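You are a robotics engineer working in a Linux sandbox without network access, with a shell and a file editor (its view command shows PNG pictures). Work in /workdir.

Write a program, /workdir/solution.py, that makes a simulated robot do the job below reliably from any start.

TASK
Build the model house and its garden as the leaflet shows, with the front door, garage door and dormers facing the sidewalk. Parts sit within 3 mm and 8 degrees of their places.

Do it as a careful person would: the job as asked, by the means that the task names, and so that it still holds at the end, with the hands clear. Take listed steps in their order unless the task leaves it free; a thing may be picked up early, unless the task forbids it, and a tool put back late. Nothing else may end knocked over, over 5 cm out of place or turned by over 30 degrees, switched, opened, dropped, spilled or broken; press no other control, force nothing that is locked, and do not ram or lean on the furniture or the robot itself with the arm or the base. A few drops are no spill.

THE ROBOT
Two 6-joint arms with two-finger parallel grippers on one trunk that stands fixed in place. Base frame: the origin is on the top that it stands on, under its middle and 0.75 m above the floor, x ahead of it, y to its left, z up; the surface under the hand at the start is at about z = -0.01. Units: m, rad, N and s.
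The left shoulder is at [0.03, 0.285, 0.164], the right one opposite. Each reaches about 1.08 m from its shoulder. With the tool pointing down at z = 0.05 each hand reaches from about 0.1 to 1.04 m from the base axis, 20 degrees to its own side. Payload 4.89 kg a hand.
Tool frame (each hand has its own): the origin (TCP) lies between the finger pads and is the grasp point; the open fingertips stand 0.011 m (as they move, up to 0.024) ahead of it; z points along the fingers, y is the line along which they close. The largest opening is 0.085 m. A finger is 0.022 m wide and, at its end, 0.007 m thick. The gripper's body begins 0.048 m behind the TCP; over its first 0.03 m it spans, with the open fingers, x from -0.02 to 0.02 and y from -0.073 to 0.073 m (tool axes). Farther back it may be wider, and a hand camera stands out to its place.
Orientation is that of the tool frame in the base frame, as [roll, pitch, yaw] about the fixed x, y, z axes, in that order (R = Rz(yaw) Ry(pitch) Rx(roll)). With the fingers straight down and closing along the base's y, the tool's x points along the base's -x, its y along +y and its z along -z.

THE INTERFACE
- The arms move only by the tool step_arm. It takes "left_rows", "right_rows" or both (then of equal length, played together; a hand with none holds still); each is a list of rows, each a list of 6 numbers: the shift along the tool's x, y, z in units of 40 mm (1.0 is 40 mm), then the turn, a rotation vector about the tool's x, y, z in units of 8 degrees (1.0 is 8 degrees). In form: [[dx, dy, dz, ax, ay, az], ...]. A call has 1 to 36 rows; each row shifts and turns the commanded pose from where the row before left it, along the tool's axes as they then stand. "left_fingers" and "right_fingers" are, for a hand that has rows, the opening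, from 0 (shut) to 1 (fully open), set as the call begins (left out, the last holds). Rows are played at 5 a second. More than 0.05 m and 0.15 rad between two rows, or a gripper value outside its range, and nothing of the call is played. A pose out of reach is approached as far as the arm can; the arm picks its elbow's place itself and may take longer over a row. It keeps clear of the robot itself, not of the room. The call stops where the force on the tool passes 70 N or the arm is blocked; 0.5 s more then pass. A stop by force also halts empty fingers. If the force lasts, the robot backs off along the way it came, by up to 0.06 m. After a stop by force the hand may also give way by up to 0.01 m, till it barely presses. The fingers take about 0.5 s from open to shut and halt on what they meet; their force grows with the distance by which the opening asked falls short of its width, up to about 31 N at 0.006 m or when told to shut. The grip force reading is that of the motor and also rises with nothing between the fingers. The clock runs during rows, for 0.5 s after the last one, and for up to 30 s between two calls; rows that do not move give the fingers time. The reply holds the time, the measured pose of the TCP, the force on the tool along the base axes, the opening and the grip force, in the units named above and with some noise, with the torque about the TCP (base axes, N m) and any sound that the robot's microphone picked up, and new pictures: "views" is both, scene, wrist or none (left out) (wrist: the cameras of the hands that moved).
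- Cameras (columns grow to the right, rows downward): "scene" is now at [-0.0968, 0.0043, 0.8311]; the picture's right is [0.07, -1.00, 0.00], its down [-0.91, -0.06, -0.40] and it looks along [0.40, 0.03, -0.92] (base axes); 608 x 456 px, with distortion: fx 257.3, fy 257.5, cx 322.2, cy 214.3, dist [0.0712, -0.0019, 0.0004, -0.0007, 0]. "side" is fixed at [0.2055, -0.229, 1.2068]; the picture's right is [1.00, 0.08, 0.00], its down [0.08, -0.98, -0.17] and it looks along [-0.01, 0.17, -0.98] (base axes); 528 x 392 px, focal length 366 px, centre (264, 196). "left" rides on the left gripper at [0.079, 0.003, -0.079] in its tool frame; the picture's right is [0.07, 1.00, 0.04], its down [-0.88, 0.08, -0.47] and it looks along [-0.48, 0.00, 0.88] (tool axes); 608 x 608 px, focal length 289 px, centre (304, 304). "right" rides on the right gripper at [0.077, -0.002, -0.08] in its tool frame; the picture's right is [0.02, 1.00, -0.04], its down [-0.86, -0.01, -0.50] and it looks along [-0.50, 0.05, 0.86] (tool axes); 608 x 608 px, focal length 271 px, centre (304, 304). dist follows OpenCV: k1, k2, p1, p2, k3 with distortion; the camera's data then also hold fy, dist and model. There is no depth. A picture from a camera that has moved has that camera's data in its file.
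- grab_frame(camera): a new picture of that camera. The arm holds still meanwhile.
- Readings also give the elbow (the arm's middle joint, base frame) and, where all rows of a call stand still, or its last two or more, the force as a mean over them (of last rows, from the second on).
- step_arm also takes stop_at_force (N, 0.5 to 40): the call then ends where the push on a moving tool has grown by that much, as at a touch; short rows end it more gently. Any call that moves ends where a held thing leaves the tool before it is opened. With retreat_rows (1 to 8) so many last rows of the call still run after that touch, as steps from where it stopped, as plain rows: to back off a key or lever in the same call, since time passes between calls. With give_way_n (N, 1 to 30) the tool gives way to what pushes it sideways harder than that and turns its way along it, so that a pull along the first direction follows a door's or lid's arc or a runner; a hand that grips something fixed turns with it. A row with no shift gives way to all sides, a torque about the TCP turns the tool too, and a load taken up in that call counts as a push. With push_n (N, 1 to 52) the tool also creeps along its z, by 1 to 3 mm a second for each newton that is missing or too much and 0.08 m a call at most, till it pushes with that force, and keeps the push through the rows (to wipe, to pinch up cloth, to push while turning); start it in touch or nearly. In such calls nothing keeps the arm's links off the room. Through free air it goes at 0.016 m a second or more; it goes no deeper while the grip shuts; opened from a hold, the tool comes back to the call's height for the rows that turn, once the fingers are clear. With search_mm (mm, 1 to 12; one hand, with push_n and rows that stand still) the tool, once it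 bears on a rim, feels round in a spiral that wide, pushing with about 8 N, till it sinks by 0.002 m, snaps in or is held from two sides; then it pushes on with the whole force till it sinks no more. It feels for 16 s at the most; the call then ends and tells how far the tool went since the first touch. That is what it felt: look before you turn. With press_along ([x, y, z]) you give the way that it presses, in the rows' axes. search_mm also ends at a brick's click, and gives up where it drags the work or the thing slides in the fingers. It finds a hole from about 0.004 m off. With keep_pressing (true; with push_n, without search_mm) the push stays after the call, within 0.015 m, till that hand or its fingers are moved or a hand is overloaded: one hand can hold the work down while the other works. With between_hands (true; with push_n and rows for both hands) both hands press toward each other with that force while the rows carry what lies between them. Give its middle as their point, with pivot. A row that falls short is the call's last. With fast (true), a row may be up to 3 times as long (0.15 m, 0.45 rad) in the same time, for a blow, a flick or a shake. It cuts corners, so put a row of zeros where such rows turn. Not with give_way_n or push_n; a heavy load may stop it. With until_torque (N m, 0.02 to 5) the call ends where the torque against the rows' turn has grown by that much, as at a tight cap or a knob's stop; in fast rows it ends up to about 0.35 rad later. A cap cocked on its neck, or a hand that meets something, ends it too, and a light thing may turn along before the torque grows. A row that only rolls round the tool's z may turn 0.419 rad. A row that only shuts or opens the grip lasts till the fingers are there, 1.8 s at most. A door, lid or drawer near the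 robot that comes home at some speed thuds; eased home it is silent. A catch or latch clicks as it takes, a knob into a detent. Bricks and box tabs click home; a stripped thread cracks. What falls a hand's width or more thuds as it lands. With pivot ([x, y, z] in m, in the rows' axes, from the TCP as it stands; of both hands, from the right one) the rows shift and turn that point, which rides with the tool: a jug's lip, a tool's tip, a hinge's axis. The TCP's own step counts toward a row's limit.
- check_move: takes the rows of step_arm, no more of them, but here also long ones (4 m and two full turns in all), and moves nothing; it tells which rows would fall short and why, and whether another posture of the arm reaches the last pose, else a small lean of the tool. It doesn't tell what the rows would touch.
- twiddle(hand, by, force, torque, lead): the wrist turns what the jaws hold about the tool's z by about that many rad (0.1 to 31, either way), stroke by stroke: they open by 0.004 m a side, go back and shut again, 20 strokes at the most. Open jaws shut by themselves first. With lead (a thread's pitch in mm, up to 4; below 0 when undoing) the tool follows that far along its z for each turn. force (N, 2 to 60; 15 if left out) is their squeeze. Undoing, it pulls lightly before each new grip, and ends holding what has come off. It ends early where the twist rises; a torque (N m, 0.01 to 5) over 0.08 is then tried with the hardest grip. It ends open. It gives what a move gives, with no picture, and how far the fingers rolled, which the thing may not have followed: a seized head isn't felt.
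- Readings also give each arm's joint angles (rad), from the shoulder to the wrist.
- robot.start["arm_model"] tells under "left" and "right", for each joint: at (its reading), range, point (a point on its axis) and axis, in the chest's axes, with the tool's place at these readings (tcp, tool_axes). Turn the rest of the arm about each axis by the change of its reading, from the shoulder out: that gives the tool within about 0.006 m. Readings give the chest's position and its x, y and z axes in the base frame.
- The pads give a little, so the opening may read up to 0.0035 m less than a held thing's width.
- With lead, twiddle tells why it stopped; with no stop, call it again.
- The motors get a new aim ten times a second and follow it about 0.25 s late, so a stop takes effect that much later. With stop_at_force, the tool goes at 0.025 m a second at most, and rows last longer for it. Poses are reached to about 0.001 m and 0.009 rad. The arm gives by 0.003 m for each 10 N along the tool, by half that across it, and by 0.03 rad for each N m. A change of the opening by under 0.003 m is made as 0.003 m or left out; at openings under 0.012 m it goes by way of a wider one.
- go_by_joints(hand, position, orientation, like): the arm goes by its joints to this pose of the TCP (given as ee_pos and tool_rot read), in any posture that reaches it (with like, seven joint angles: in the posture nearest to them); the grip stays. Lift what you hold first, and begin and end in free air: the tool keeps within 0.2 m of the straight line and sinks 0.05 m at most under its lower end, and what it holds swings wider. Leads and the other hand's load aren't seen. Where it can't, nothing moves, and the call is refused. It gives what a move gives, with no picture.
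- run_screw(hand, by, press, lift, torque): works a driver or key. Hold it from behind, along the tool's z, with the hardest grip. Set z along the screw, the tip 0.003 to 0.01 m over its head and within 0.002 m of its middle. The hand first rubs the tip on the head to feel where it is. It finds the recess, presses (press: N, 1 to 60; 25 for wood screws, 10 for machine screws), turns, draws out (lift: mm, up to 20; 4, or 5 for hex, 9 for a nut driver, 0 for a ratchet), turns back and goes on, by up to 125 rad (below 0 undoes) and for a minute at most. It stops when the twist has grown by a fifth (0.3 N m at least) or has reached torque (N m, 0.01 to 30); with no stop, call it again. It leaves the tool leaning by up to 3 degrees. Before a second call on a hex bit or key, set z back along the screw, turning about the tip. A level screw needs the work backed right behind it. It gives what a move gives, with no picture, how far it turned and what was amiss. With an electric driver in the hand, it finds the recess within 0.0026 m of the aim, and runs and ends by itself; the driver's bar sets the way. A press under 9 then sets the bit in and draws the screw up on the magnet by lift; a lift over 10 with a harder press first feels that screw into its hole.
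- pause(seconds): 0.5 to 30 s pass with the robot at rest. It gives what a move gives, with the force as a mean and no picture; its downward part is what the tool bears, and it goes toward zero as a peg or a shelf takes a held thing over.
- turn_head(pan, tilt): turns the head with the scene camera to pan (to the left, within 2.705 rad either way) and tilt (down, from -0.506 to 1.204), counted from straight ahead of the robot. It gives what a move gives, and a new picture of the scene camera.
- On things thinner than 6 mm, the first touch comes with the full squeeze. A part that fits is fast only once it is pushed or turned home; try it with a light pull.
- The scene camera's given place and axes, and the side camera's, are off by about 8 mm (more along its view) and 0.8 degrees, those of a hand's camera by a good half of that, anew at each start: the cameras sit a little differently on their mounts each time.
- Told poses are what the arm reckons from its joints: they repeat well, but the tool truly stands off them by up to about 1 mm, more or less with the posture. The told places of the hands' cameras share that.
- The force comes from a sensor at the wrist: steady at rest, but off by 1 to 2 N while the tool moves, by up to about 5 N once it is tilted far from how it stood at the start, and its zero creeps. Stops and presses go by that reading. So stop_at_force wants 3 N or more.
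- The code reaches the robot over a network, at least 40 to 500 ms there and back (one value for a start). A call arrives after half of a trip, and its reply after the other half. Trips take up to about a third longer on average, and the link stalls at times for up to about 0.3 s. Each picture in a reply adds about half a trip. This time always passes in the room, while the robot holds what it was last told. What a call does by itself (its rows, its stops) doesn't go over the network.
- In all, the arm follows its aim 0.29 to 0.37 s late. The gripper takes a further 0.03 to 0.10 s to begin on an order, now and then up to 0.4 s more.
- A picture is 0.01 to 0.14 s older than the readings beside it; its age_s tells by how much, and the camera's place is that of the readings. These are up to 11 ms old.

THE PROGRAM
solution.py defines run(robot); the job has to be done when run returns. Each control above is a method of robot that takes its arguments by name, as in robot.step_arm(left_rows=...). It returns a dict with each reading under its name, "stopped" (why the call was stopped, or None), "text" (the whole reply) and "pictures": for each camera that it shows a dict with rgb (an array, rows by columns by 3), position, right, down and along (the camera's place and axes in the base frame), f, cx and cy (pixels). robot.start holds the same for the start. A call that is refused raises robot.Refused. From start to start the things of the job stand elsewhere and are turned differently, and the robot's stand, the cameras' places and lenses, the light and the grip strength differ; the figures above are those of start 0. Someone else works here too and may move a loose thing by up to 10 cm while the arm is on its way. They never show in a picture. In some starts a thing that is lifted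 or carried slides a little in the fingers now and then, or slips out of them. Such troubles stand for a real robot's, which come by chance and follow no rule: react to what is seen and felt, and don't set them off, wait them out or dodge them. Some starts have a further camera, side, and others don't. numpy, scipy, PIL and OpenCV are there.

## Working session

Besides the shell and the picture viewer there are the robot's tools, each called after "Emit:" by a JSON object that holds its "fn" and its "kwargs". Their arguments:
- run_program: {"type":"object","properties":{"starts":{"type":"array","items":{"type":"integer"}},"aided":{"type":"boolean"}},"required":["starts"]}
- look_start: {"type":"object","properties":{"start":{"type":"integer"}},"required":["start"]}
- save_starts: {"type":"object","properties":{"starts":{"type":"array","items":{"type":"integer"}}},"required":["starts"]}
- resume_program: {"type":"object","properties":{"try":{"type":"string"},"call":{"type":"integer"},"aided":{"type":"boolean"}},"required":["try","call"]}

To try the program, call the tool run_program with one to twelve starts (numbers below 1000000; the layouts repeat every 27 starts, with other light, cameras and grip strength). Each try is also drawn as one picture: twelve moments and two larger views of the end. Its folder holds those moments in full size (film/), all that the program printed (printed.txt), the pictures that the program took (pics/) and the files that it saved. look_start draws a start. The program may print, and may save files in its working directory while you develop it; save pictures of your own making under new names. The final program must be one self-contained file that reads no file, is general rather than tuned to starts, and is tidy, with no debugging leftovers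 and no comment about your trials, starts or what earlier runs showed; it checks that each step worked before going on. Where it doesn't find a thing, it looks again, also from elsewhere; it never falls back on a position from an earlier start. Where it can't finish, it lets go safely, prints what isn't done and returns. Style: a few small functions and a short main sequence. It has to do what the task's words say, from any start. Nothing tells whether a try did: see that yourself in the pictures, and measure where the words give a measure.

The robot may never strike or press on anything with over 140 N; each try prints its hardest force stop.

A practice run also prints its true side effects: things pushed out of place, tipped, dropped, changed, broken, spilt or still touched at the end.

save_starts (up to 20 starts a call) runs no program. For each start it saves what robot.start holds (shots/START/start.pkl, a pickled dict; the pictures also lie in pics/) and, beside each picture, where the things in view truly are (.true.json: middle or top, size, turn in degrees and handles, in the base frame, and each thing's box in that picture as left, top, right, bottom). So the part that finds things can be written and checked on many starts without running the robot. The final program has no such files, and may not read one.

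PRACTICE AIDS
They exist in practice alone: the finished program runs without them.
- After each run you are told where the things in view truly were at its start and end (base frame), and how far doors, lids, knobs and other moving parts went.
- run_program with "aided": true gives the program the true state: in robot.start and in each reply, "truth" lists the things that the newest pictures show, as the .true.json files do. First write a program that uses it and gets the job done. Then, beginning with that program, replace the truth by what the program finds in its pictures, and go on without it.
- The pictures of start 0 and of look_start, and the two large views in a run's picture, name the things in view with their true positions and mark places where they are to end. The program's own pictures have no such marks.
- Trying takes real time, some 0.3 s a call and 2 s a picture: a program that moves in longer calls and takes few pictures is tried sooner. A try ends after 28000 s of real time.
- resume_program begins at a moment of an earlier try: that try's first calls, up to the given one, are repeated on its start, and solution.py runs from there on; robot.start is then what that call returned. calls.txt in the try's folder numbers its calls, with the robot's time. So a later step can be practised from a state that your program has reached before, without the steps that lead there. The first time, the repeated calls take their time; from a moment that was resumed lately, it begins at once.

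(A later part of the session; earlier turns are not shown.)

View /workdir/view/a.png

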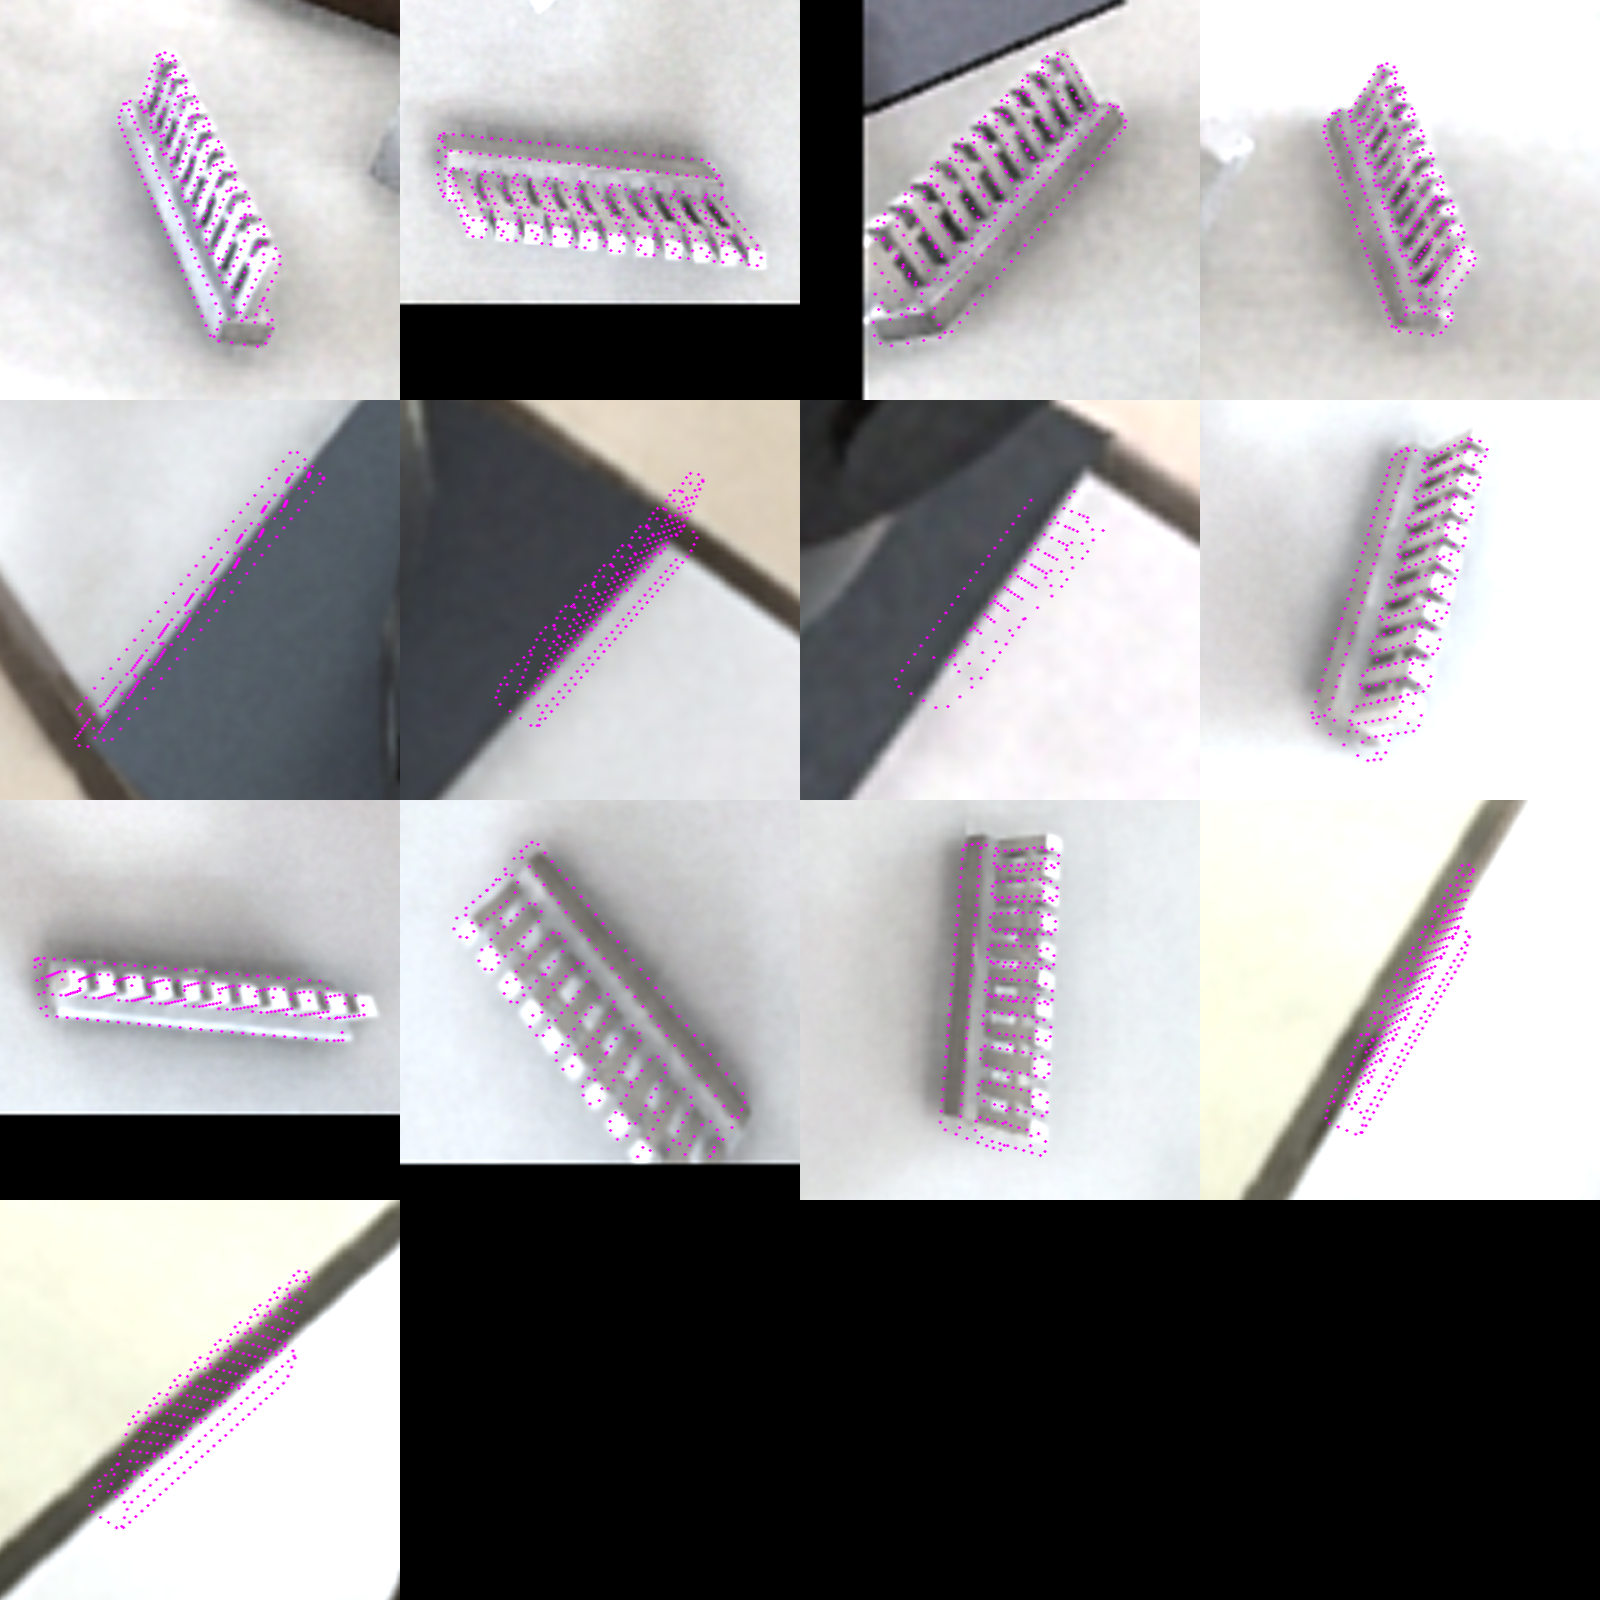

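```bash
cd /workdir; wc -l src/*.py; cat src/a_geometry.py src/b_shapes.py src/c_kit.py
```

```text
   74 src/a_geometry.py
  121 src/b_shapes.py
   78 src/c_kit.py
  168 src/d_vision.py
  107 src/e_finding.py
  187 src/f_robot.py
  194 src/g_scene.py
  929 total
"""Builds the model house and its garden, step by step as in the leaflet."""
from dataclasses import dataclass, replace
from functools import cache
from itertools import pairwise, product

import cv2
import numpy as np
from scipy import ndimage
from scipy.spatial import ConvexHull, KDTree
from scipy.spatial.transform import Rotation


class Setback(Exception):
    """A move or a check didn't turn out as it should."""


# ------------------------------------------------------------------ geometry

X, Y, Z = np.eye(3)
DEG = np.pi / 180
DOWN = np.diag([-1.0, 1.0, -1.0])
norm, inv = np.linalg.norm, np.linalg.inv


def unit(v):
    return v / np.maximum(norm(v, axis=-1, keepdims=True), 1e-12)


def dot(a, b):
    return np.einsum("...i,...i", a, b)


def pose(place=(0, 0, 0), axes=np.eye(3)):
    """A 4 x 4 pose, or one for each of many places."""
    T = np.zeros(np.shape(place)[:-1] + (4, 4))
    T[..., :3, :3], T[..., :3, 3], T[..., 3, 3] = axes, place, 1
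    return T


def place_of(T):
    return T[..., :3, 3]


def axes_of(T):
    """The rotation of a pose that may also hold a scale."""
    return unit(T[..., :3, :3])


def turn(vector):
    return Rotation.from_rotvec(vector).as_matrix()


def turn_of(T):
    return Rotation.from_matrix(axes_of(T)).as_rotvec()


def heading(angle):
    return np.stack([np.cos(angle), np.sin(angle), 0 * angle], -1)


def apply(T, points):
    """The points, given in the frame of a pose (or of each of many), in the frame around it."""
    turned_points = np.asarray(points, float) @ np.swapaxes(T[..., :3, :3], -1, -2)
    return turned_points + (T[:, None, :3, 3] if T.ndim == 3 else T[:3, 3])


def raised(T, height):
    return pose(np.multiply.outer(height, Z)) @ T


def nudge(step, about=(0, 0, 0)):
    """The motion that turns by step[3:6] about a point and shifts by step[:3]."""
    R = turn(step[3:6])
    return pose(step[:3] + (about - R @ about), R)


# -------------------------------------------------- shapes, in the kit's own mm


def rect(x0, x1, y0, y1, z):
    return np.array([(x0, y0, z), (x1, y0, z), (x1, y1, z), (x0, y1, z)], float)


def patch(length, width, z, x=0, y=0):
    return rect(x - length / 2, x + length / 2, y - width / 2, y + width / 2, z)


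def circle(radius, z, x=0, y=0, sides=12):
    a = np.arange(sides) * 2 * np.pi / sides
    return np.c_[x + radius * np.cos(a), y + radius * np.sin(a), z + 0 * a]


def box(length, width, z0, z1, x=0, y=0):
    return np.array([patch(length, width, z, x, y) for z in (z0, z1)])


def turned(profile, x=0, y=0, sides=24):
    return np.array([circle(radius, z, x, y, sides) for radius, z in profile])


def gabled(length, width, eaves, ridge):
    """A block under a pitched roof whose ridge runs along x."""
    w = width / 2
    section = [(-w, 0), (w, 0), (w, eaves), (0, ridge), (-w, eaves)]
    return np.array([[(x, y, z) for y, z in section] for x in (-length / 2, length / 2)])


def crosswise(points):
    return points @ turn(90 * DEG * Z).T


def panel(x, width, z0, z1, y):
    """The outline of a door or window in the front (y < 0) or back wall."""
    outline = rect(x - width / 2, x + width / 2, z0, z1, y)[:, [0, 2, 1]]
    return outline if y < 0 else outline[::-1]


def normal_of(outline):
    return unit(np.cross(outline, np.roll(outline, -1, 0)).sum(0))


def faces_of(rings):
    """The faces of a convex solid given as a stack of rings, as lists of corner numbers."""
    k = np.arange(rings[..., 0].size).reshape(rings.shape[:2])
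    n = np.roll(k, -1, 1)
    return [k[0, ::-1], k[-1], *np.stack([k[:-1], n[:-1], n[1:], k[1:]], -1).reshape(-1, 4)]


def spaced(a, b, step):
    count = int(norm(b - a) / step + 0.437) or 1
    return a + (np.arange(count)[:, None] + 0.5) / count * (b - a)


def sides_of(outline):
    return zip(outline, np.roll(outline, -1, 0))


def spread_over(face, step):
    middle, rows = face.mean(0), []
    for a, b in sides_of(face - middle):
        count = int(norm(np.cross(a, unit(b - a))) / step) + 1
        rows += [spaced(t * a, t * b, step) for t in (np.arange(count) + 0.5) / count]
    return middle + np.vstack(rows)


def within(outline, points):
    normal, a = normal_of(outline), outline - points[:, None]
    b = np.roll(a, -1, 1)
    return (abs(a[:, 0] @ normal) < 0.2) & (np.arctan2(np.cross(a, b) @ normal, dot(a, b)).sum(1) > 3)


class Shape:
    """Coloured convex solids with marks drawn on them, and points along their edges and on their skin."""

    def __init__(self, solids, marks=(), step=2.5, ways=1):
        self.ways, self.solids, self.planes, edges, skin = ways, [], [], [], []
        for rings, colour in solids:
            corners, faces = rings.reshape(-1, 3), faces_of(rings)
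            normals = np.array([normal_of(corners[f]) for f in faces])
            self.planes.append((normals, (normals @ corners.T).max(1)))
            beside = {ends: n for f, n in zip(faces, normals) for ends in sides_of(f)}
            edges += [(corners[a], corners[b], n, beside[b, a]) for (a, b), n in beside.items() if a < b]
            self.solids.append(np.vstack([corners, *(spaced(corners[a], corners[b], 10) for a, b in beside if a < b)]))
            skin += [(p, n, colour) for f, n in zip(faces, normals) for p in spread_over(corners[f], step)]
        self.skin, self.outward, self.colours = np.transpose(skin, (1, 0, 2))
        for outline, colour in marks:
            edges += [(a, b, *[normal_of(outline)] * 2) for a, b in sides_of(outline)]
            self.colours[within(outline, self.skin)] = colour
        samples = [(p, unit(b - a), n, m) for a, b, n, m in edges for p in spaced(a, b, step)]
        self.edges, self.along, self.left, self.right = np.transpose(samples, (1, 0, 2))
        bend = dot(self.left, self.right)
        self.sharp = (bend < 0.72) | (bend > 1 - 1e-9)
        self.points = np.vstack([self.edges, self.skin])
        self.corners = np.vstack([rings.reshape(-1, 3) for rings, _ in solids])
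        self.middle = (self.corners.min(0) + self.corners.max(0)) / 2
        self.radius = norm(self.corners - self.middle, axis=1).max()

    def hides(self, eye, points, grown=-0.15):
        """Which of the points this shape covers, as seen from the eye."""
        hidden = np.zeros(len(points), bool)
        close = norm(np.cross(self.middle - eye, unit(points - eye)), axis=1) < self.radius + max(grown, 0)
        if close.any():
            for normals, offsets in self.planes:
                speed = (points[close] - eye) @ normals.T + 1e-12
                share = (offsets + grown - normals @ eye) / speed
                enters = np.where(speed < 0, share, 0).max(1, initial=0)
                hidden[close] |= enters < np.where(speed > 0, share, 1).min(1, initial=1)
        return hidden

    def edges_from(self, eye):
        """The numbers of the edge points that show as an outline or a crease from the eye."""
        sight = unit(eye - self.edges)
        a, b = dot(sight, self.left), dot(sight, self.right)
        shown = np.flatnonzero((a * b < 0) | (self.sharp & (np.minimum(a, b) > 0.15)))
        return shown[~self.hides(eye, self.edges[shown])]


# ------------------------------------------------------------------- the kit
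# A part's x runs to the right and its y away from the sidewalk; z = 0 is its underside.
# Colours are shares of the table's colour.

WHITE, GREY, SLATE = (1.1, 1.1, 1.1), (0.85, 0.87, 0.9), (0.33, 0.34, 0.36)
BRICK, CLAY, BROWN = (0.72, 0.5, 0.43), (0.76, 0.62, 0.55), (0.68, 0.52, 0.4)
CREAM, WOOD, BARK = (1.05, 0.96, 0.77), (0.95, 0.77, 0.55), (0.32, 0.25, 0.21)
GRASS, LEAF, FIR, PANE = (0.45, 0.62, 0.33), (0.36, 0.52, 0.28), (0.26, 0.38, 0.3), (0.6, 0.62, 0.63)
PLATE_HEIGHT, TABLE_SHADE, ROUND = 18, 180, 24


def pegs(apart, z, x=0, y=0):
    return [(turned([(3.9, z), (3.9, z + 5.7)], x + side * apart / 2, y, 12), BROWN) for side in (-1, 1)]


def storey(length, height, pegs_apart, colour, panels, ways=1):
    return Shape([(box(length, 54, 0, height), colour), *pegs(pegs_apart, height)],
                 [(patch(length - 0.1, 53.9, height), CREAM), *panels], ways=ways)


def tree(crown, colour):
    trunk = turned([(3.9, 0), (3.9, crown[0][1])], sides=12)
    return Shape([(turned(crown), colour), (trunk, BARK)], ways=ROUND)


def roof_pocket(length, width, x, y):
    outline = patch(length, width, 36, x, y)
    return outline - np.outer(abs(outline[:, 1]), Z) * 27.5 / 29.5


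def leaning(*outline):
    return np.array(outline) @ [X, turn(-30 * DEG * X) @ Z]


LAWNS = [[(-155, -83), (-48, -83), (-48, -23.8), (-68.4, -23.8), (-68.4, 8), (-100, 8), (-100, 62),
          (50, 62), (50, 57), (111.5, 57), (111.5, 3), (107.5, 3), (107.5, -83), (155, -83), (155, 95),
          (-155, 95)],
         [(-32, -83), (55.5, -83), (55.5, 3), (51.5, 3), (51.5, 8), (-11.6, 8), (-11.6, -23.8), (-32, -23.8)]]
LAWN_MARKS = [(np.array(lawn) @ [X, Y], GRASS) for lawn in LAWNS]
LAWN = Shape([(box(310, 178, -0.1, 0, 0, 6), GRASS)], LAWN_MARKS, step=6)
PLATE = Shape([(box(322, 202, -PLATE_HEIGHT, 0), BARK), *pegs(100, 0, -25, 35), *pegs(32, 0, 81.5, 30)],
              [(rect(-155, 155, -95, 95, 0), GREY), *LAWN_MARKS,
               (patch(56.8, 14.8, 0, 12, -66), GRASS), (patch(70.8, 10.8, 0, -102, -70), GRASS),
               *[(circle(4.2, 0, x, y), FIR) for x, y in ((-132, 62), (-118, -28), (133, -48))]], step=4)

DECK = Shape([(box(56, 30, 0, 13), BROWN)], [(patch(11.6, 11.6, 13, x), BARK) for x in (-19, 19)], ways=2)
GROUND_FLOOR = storey(150, 40, 76, BRICK, [
    *[(panel(x, 16, 14, 31.5, 27), PANE) for x in (-45, 0, 45)], (panel(-58, 16, 14, 31.5, -27), PANE),
    (panel(-15, 16, 9, 35, -27), PANE), (panel(43.5, 36, 14, 31.5, -27), PANE)])
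UPPER_FLOOR = storey(150, 32, 124, CREAM, [
    (panel(x, 14, 9, 25, y), PANE) for x in (-56, -20, 20, 56) for y in (-27, 27)], ways=2)
GARAGE = storey(60, 34, 40, BRICK, [(panel(0, 47, 0.1, 27, -27), WHITE)])
GARAGE_ROOF = Shape([(gabled(60, 58, 8, 26), GREY)], ways=2)
PORCH_ROOF = Shape([(crosswise(gabled(30, 56, 8, 20)), GREY)], ways=2)
MAIN_ROOF = Shape([(gabled(156, 59, 8.5, 36), SLATE)], [
    *[(roof_pocket(22.8, 20.4, x, -14), SLATE) for x in (-34, 34)], (roof_pocket(14.8, 14.8, 62, 6), SLATE)])
COLUMN = Shape([(box(10.6, 10.6, 0, 39.8), WHITE)], step=2, ways=4)
CHIMNEY = Shape([(box(13.6, 13.6, 0, 34.3), CLAY), (box(16, 16, 34.3, 37), GREY)], step=2, ways=4)
DORMER = Shape([(crosswise(gabled(20, 22, 24, 32)), GREY)],
               [(panel(0, 14, 10.7, 21, y), PANE) for y in (-10, 10)], step=2, ways=2)
HEDGE = Shape([(box(55, 13.6, 0, 20.4), LEAF)], ways=2)
FENCE = Shape([(box(70, 10, 0, 6.5), WHITE), *[(box(4, 3, 6.5, 23, 8 * k), WHITE) for k in range(-4, 5)]], ways=2)
ROUND_TREE = tree([(7.7, 26), (15.1, 32), (18, 40), (18, 50), (14.1, 59), (5, 64)], LEAF)
CYPRESS = tree([(5.1, 22), (11, 28), (11, 47.5), (7.3, 69), (1, 86)], FIR)
RACK = Shape([(box(229.5, 69.5, 0, 15), WOOD)], step=4, ways=2)

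# Things to keep clear of, in true mm: the robot's post and stands, the room around the table, the leaflet.
POST = Shape([(turned([(56, -15), (56, 50)]), SLATE), (box(105, 56, 50, 105, 20), SLATE),
              (np.array([patch(44, 44, 100, -10), patch(44, 44, 850, -150)]), SLATE)], step=5)
STAND = Shape([(box(200, 200, -15, 4), SLATE), (turned([(78, 4), (78, 100)]), SLATE)], step=5)
ROOM = Shape([(box(1600, 10, 0, 700, 0, 425), WHITE),
              *[(box(10, 480, 0, 300, x, 190), WHITE) for x in (-700, 700)]], step=20)
LEAFLET = Shape([(np.array([rect(-210, 210, 0, 165, 0), rect(-210, 210, 152.5, 160, 264.14)]), WHITE)], [
    (leaning((84.3, 16.6), (195, 16.6), (195, 85), (84.3, 85)), LEAF),
    (leaning((-36, 44), (52, 23), (74, 58), (40, 78), (-3, 84)), LEAF),
    (leaning((-198, 218), (-137, 206), (-125, 225), (-180, 235)), LEAF)], step=6)
```

```bash
cd /workdir; cat src/d_vision.py src/e_finding.py
```

```text
# -------------------------------------------------------- measuring in pictures


@dataclass(eq=False)
class Thing:
    """A shape in the room; its pose holds the scale from the shape's mm to metres."""
    shape: Shape
    T: np.ndarray

    @property
    def middle(self):
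        return apply(self.T, self.shape.middle)


@dataclass(eq=False)
class View:
    """A hand camera's picture, the camera's pose, and where the robot isn't in the way."""
    image: np.ndarray
    T: np.ndarray
    f: float
    centre: np.ndarray
    free: np.ndarray

    @property
    def eye(self):
        return place_of(self.T)

    def pixels(self, points):
        q = (points - self.eye) @ self.T[:3, :3]
        return q[..., :2] / np.maximum(q[..., 2:], 1e-4) * self.f + self.centre

    def rays(self, pixels):
        q = (pixels - self.centre) / self.f
        return unit(np.concatenate([q, np.ones_like(q[..., :1])], -1) @ self.T[:3, :3].T)

    def shows(self, points):
        return lookup(self.free, self.pixels(points))


def some(items, count):
    return items[np.unique(np.linspace(0, len(items) - 1, min(count, len(items))).astype(int))]


def lookup(image, pixels):
    """The nearest pixels' values; those of the border for places outside."""
    u = np.clip(pixels[..., 0] + 0.5, 0, image.shape[1] - 1).astype(int)
    v = np.clip(pixels[..., 1] + 0.5, 0, image.shape[0] - 1).astype(int)
    return image[v, u]


def hidden_by(things, view, points, grown=-0.15):
    hidden = np.zeros(len(points), bool)
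    for thing in things:
        back = inv(thing.T)
        hidden |= thing.shape.hides(apply(back, view.eye), apply(back, points), grown)
    return hidden


def without(view, things):
    """The view with the things blanked out."""
    free = view.free.astype(np.uint8)
    for thing in things:
        for points in thing.shape.solids:
            points = apply(thing.T, points)
            points = points[(points - view.eye) @ view.T[:3, 2] > 0.01]
            if len(points):
                cv2.fillConvexPoly(free, cv2.convexHull(view.pixels(points).astype(np.int32)), 0)
    return replace(view, free=cv2.erode(free, None, iterations=3) > 0)


def expected_edges(shape, T, view, others=()):
    """The shape's edge points in sight: their numbers, places, pixels and normals in the picture."""
    k = shape.edges_from(apply(inv(T), view.eye))
    k = k[view.shows(apply(T, shape.edges[k]))]
    k = k[~hidden_by(others, view, apply(T, shape.edges[k]))]
    points = apply(T, shape.edges[k])
    pixels = view.pixels(points)
    along = unit(view.pixels(apply(T, shape.edges[k] + 0.1 * shape.along[k])) - pixels)
    return k, points, pixels, along[:, ::-1] * (-1, 1)


def nearest_edges(view, pixels, normals, reach):
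    """How far along each normal the picture has an edge, and how clear it is (0 to 1)."""
    if not len(pixels):
        return np.zeros((2, 0))
    steps = np.arange(-reach - 1.5, reach + 1.6, 0.5)
    line = pixels[:, None] + steps[:, None] * normals[:, None]
    along = (normals[:, ::-1] * (-1, 1))[:, None]
    profile = np.mean([cv2.remap(view.image, (line + k * along).astype(np.float32), None, cv2.INTER_LINEAR,
                                 borderMode=cv2.BORDER_REPLICATE) for k in (-1.5, 0, 1.5)], 0)
    slope = norm(profile[:, 3:] - profile[:, :-3], axis=2)
    before, middle, after = slope[:, :-2], slope[:, 1:-1], slope[:, 2:]
    offsets = steps[1:-4] + 0.75
    peaks = (middle >= before) & (middle > after)
    best = np.argmax(peaks * np.sqrt(middle) * np.exp(-0.8 * (offsets / reach) ** 2), 1)
    a, b, c, found = (v[np.arange(len(best)), best] for v in (before, middle, after, peaks))
    fine = np.clip(0.5 * (c - a) / np.maximum(2 * b - a - c, 1e-6), -0.5, 0.5)
    return offsets[best] + 0.5 * fine, found * b ** 2 / (b ** 2 + 12 ** 2)


def adjust(scene, spread, reaches):
    """Finds the numbers x for which the (shape, pose, view, others) of scene(x) match their pictures.

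    They start from zero, and spread tells how far each is likely to be off."""
    x = np.zeros(len(spread))
    for reach in reaches:
        found = []
        for shape, T, view, others in scene(x * spread):
            k, _, pixels, normals = expected_edges(shape, T, view, others)
            found.append((shape.edges[k], pixels, normals, *nearest_edges(view, pixels, normals, reach)))
        slopes = np.transpose([np.concatenate([
            dot(view.pixels(apply(T, at)) - pixels, normals) * 1e4
            for (_, T, view, _), (at, pixels, normals, *_) in zip(scene((x + 1e-4 * e) * spread), found)])
            for e in np.eye(len(x))])
        gaps, clear = (np.concatenate([f[i] for f in found]) for i in (3, 4))
        step = 0 * x
        for slack in (reach / 1.5, reach / 2, reach / 3, reach / 3):
            weighted = slopes.T * clear / (1 + ((gaps - slopes @ step) / slack) ** 2) ** 2
            step = np.linalg.solve(weighted @ slopes + np.eye(len(x)), weighted @ gaps - x)
        x += step
    return x * spread


def fitted(thing, views, spread, reaches=(4, 3, 2), others=()):
    """The thing moved to match the views; spread is for its shift, its turn and its size."""
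    def moved(x):
        return nudge(x, thing.middle) @ thing.T @ pose(axes=np.eye(3) * (1 + sum(x[6:])))

    found = adjust(lambda x: [(thing.shape, moved(x), view, others) for view in views], np.array(spread), reaches)
    return Thing(thing.shape, moved(found))


def colour_match(seen, paint):
    """How well colours agree (0 to 1), allowing for light and shade."""
    ratio = np.log((seen / TABLE_SHADE + 0.1) / (np.asarray(paint, np.float32) + 0.1))
    light = ratio @ np.full(3, 1 / 3, np.float32)
    tint = dot(ratio, ratio) - 3 * light ** 2
    return 1 / (1 + (light / 0.35) ** 2 + tint / 0.12 ** 2)


def colours_seen(thing, view, others=(), count=200):
    shape, eye = thing.shape, apply(inv(thing.T), view.eye)
    k = some(np.flatnonzero(dot(shape.outward, unit(eye - shape.skin)) > 0.25), count)
    k = k[view.shows(apply(thing.T, shape.skin[k]))]
    k = k[~hidden_by([thing, *others], view, apply(thing.T, shape.skin[k]))]
    light = 0.65 + 0.35 * np.maximum(shape.outward[k] @ axes_of(thing.T)[2], 0)
    return colour_match(lookup(view.image, view.pixels(apply(thing.T, shape.skin[k]))), shape.colours[k] * light[:, None])


def edges_seen(thing, view, others=()):
    gaps, clear = nearest_edges(view, *expected_edges(thing.shape, thing.T, view, others)[2:], 2)
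    return clear / (1 + (gaps / (0.6 + 0.0004 * view.f / norm(view.eye - thing.middle))) ** 4)


def likeness(thing, views, others=()):
    """How well the thing's edges and colours show in the views (0 to 1)."""
    edges, colours = [np.concatenate([[0] * 4, *(seen(thing, view, others) for view in views)]).mean()
                      for seen in (edges_seen, colours_seen)]
    return edges * min(1, colours / 0.5)


def in_green(view):
    """The view with nothing but the lawn's colour in it."""
    red, green, blue = np.moveaxis(view.image, -1, 0)
    lawn = np.clip((green - np.maximum(red, blue)) / (green + 15) * 6, 0, 1) * 100
    return replace(view, image=np.dstack([cv2.GaussianBlur(lawn, (0, 0), 1)] * 3))


# ------------------------------------------------------- finding things in views

BARS = heading(np.arange(6) * 30 * DEG).astype(np.float32)
ON_TABLE = (0.004, 0.004, 0, 0, 0, 0.15)
FOUND = 0.5


def plan_view(view, origin, cell, size, sight):
    """The view laid flat on a level grid: colours, edges along the BARS and upright edges, and a weight."""
    x, y = np.meshgrid(*(np.float32(origin[i] - view.eye[i] + np.arange(2 * size[i]) * cell / 2) for i in (0, 1)),
                       indexing="ij")
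    offsets = np.dstack([x, y, np.full_like(x, origin[2] - view.eye[2])])
    pixels = view.pixels(view.eye + offsets).astype(np.float32)
    flat = cv2.remap(view.image, pixels, None, cv2.INTER_LINEAR, borderMode=cv2.BORDER_REPLICATE)
    dx, dy = (cv2.Sobel(flat, -1, *order, scale=0.25) for order in ((0, 1), (1, 0)))
    xx, xy, yy = dot(dx, dx), dot(dx, dy), dot(dy, dy)
    signs = [flat]
    for a, b in (*BARS[:, :2], np.moveaxis(unit(offsets[..., :2]), -1, 0)):
        across = np.maximum(2 * (b * b * xx - 2 * a * b * xy + a * a * yy) - xx - yy, 0)
        signs.append(cv2.dilate(cv2.blur(across / (xx + yy + 20 ** 2), (3, 3)), None))
    weight = lookup(view.free, pixels[::2, ::2]) / (1 + (norm(offsets[::2, ::2], axis=2) / sight) ** 6)
    return np.dstack([sign[::2, ::2] for sign in (*signs, np.ones_like(x))]) * weight[..., None]


def telling_points(shape, rest):
    """Some of the edge and skin points that show in most views from above."""
    eyes = apply(inv(rest), [Z, *(Z + 0.5 * heading(np.arange(5) * 72 * DEG))])
    edges = np.sort(np.concatenate([shape.edges_from(eye) for eye in eyes]))
    shown = sum(~shape.hides(eye, shape.skin) & (shape.outward @ unit(eyes[0]) > 0.1) for eye in eyes)
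    return some(edges, 71), some(np.flatnonzero(shown > 2), 31)


class Layers:
    """Views laid over one another on level planes above the table; what lies in a plane is sharp there."""

    def __init__(self, views, region, cell=0.0025, sight=0.35):
        self.origin, self.cell, self.maps = region.min(0), cell, {}
        self.size = (np.ptp(region, axis=0)[:2] / cell).astype(int) + 1
        self.layers = np.zeros((int(0.04 / cell), *self.size, 11), np.float32)
        for view in views:
            flat, eye = plan_view(view, self.origin, cell, self.size, sight), (view.eye - self.origin) / cell
            for level, layer in enumerate(self.layers):
                grow = eye[2] / (eye[2] - 2 * level)
                warp = np.c_[np.eye(2) * grow, eye[1::-1] * (1 - grow)]
                layer += cv2.warpAffine(flat, warp, self.size[::-1], flags=cv2.WARP_INVERSE_MAP)
        self.layers /= self.layers[..., 10:] + 0.02

    def sign_of(self, level, sign):
        """Where a level shows an edge of a given direction (its number) or a colour."""
        if (level, sign) not in self.maps:
            layer = self.layers[min(level, len(self.layers) - 1)]
            found = colour_match(layer[..., :3], sign) if isinstance(sign, tuple) else layer[..., 3 + sign]
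            self.maps[level, sign] = np.pad(found, 60)
        return self.maps[level, sign]

    def share(self, points, signs):
        cells = np.rint(points / self.cell / (1, 1, 2)).astype(int)
        return sum(self.sign_of(level, sign)[60 + i:, 60 + j:][:self.size[0], :self.size[1]]
                   for (i, j, level), sign in zip(cells, signs)) / len(cells)

    def agreement(self, shape, T, edges, skin):
        directions = abs(shape.along[edges] @ axes_of(T).T @ np.vstack([BARS, Z]).T).argmax(1)
        return (self.share(apply(T, shape.edges[edges]), directions)
                * self.share(apply(T, shape.skin[skin]), map(tuple, shape.colours[skin])))

    def guesses(self, shape, rest, count):
        """The likeliest places of a shape that rests on the table in a given way."""
        points = telling_points(shape, rest)
        steps = int(min(12 + 0.005 * shape.radius / self.cell, 150) / shape.ways) + 1
        poses = [nudge(np.r_[0 * Z, angle * Z]) @ rest for angle in np.arange(steps) * 360 * DEG / shape.ways / steps]
        scores = np.array([self.agreement(shape, T, *points) for T in poses])
        best = scores.max(0)
        peaks = np.argwhere((best == ndimage.maximum_filter(best, 9)) & (best > 0.55 * best.max()))
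        self.maps.clear()
        return [Thing(shape, pose(self.origin + self.cell * np.array([i, j, 0])) @ poses[scores[:, i, j].argmax()])
                for i, j in sorted(peaks, key=lambda peak: -best[tuple(peak)])[:count]]


def best_views(views, point, count, others=()):
    views = [view for view in views if view.shows(point) and not hidden_by(others, view, point[None])[0]]
    return sorted(views, key=lambda view: norm(view.eye - point))[:count]


def checked(guess, views, others, tries):
    """The guess fitted to the views from several starts close by, and how well it then shows."""
    views, chance, best = best_views(views, guess.middle, 5, others), np.random.default_rng(0), (0, guess)
    for count in range(tries if views else 0):
        jolt = nudge(chance.uniform(-1, 1, 6) * ON_TABLE * (count > 0), guess.middle)
        thing = fitted(replace(guess, T=jolt @ best[1].T), views, ON_TABLE, others=others)
        best = max(best, (likeness(thing, views, others), thing), key=lambda pair: pair[0])
    return best


def overlap(a, b):
    points = apply(inv(b.T) @ a.T, some(a.shape.points, 300))
    return any(((points @ normals.T - offsets).max(1) < 1).mean() > 0.03 for normals, offsets in b.shape.planes)


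def find_leaflet(views, table):
    """Searches the strip behind the plate for the leaflet, whose size is its own."""
    views = best_views(views, apply(table, (70, 240, 70)), 6)
    tries = [Thing(LEAFLET, table @ pose((x, y, 0), np.eye(3) * size))
             for x in range(-80, 81, 8) for y in (180, 200, 220) for size in (0.92, 0.97, 1.02, 1.07)]
    leaflet = max(tries, key=lambda thing: np.concatenate([colours_seen(thing, view, count=500) for view in views]).mean())
    return fitted(leaflet, views, (0.01, 0.01, 0.002, 0, 0, 0.05, 0.04), (14, 10, 7, 5, 3, 2))
```

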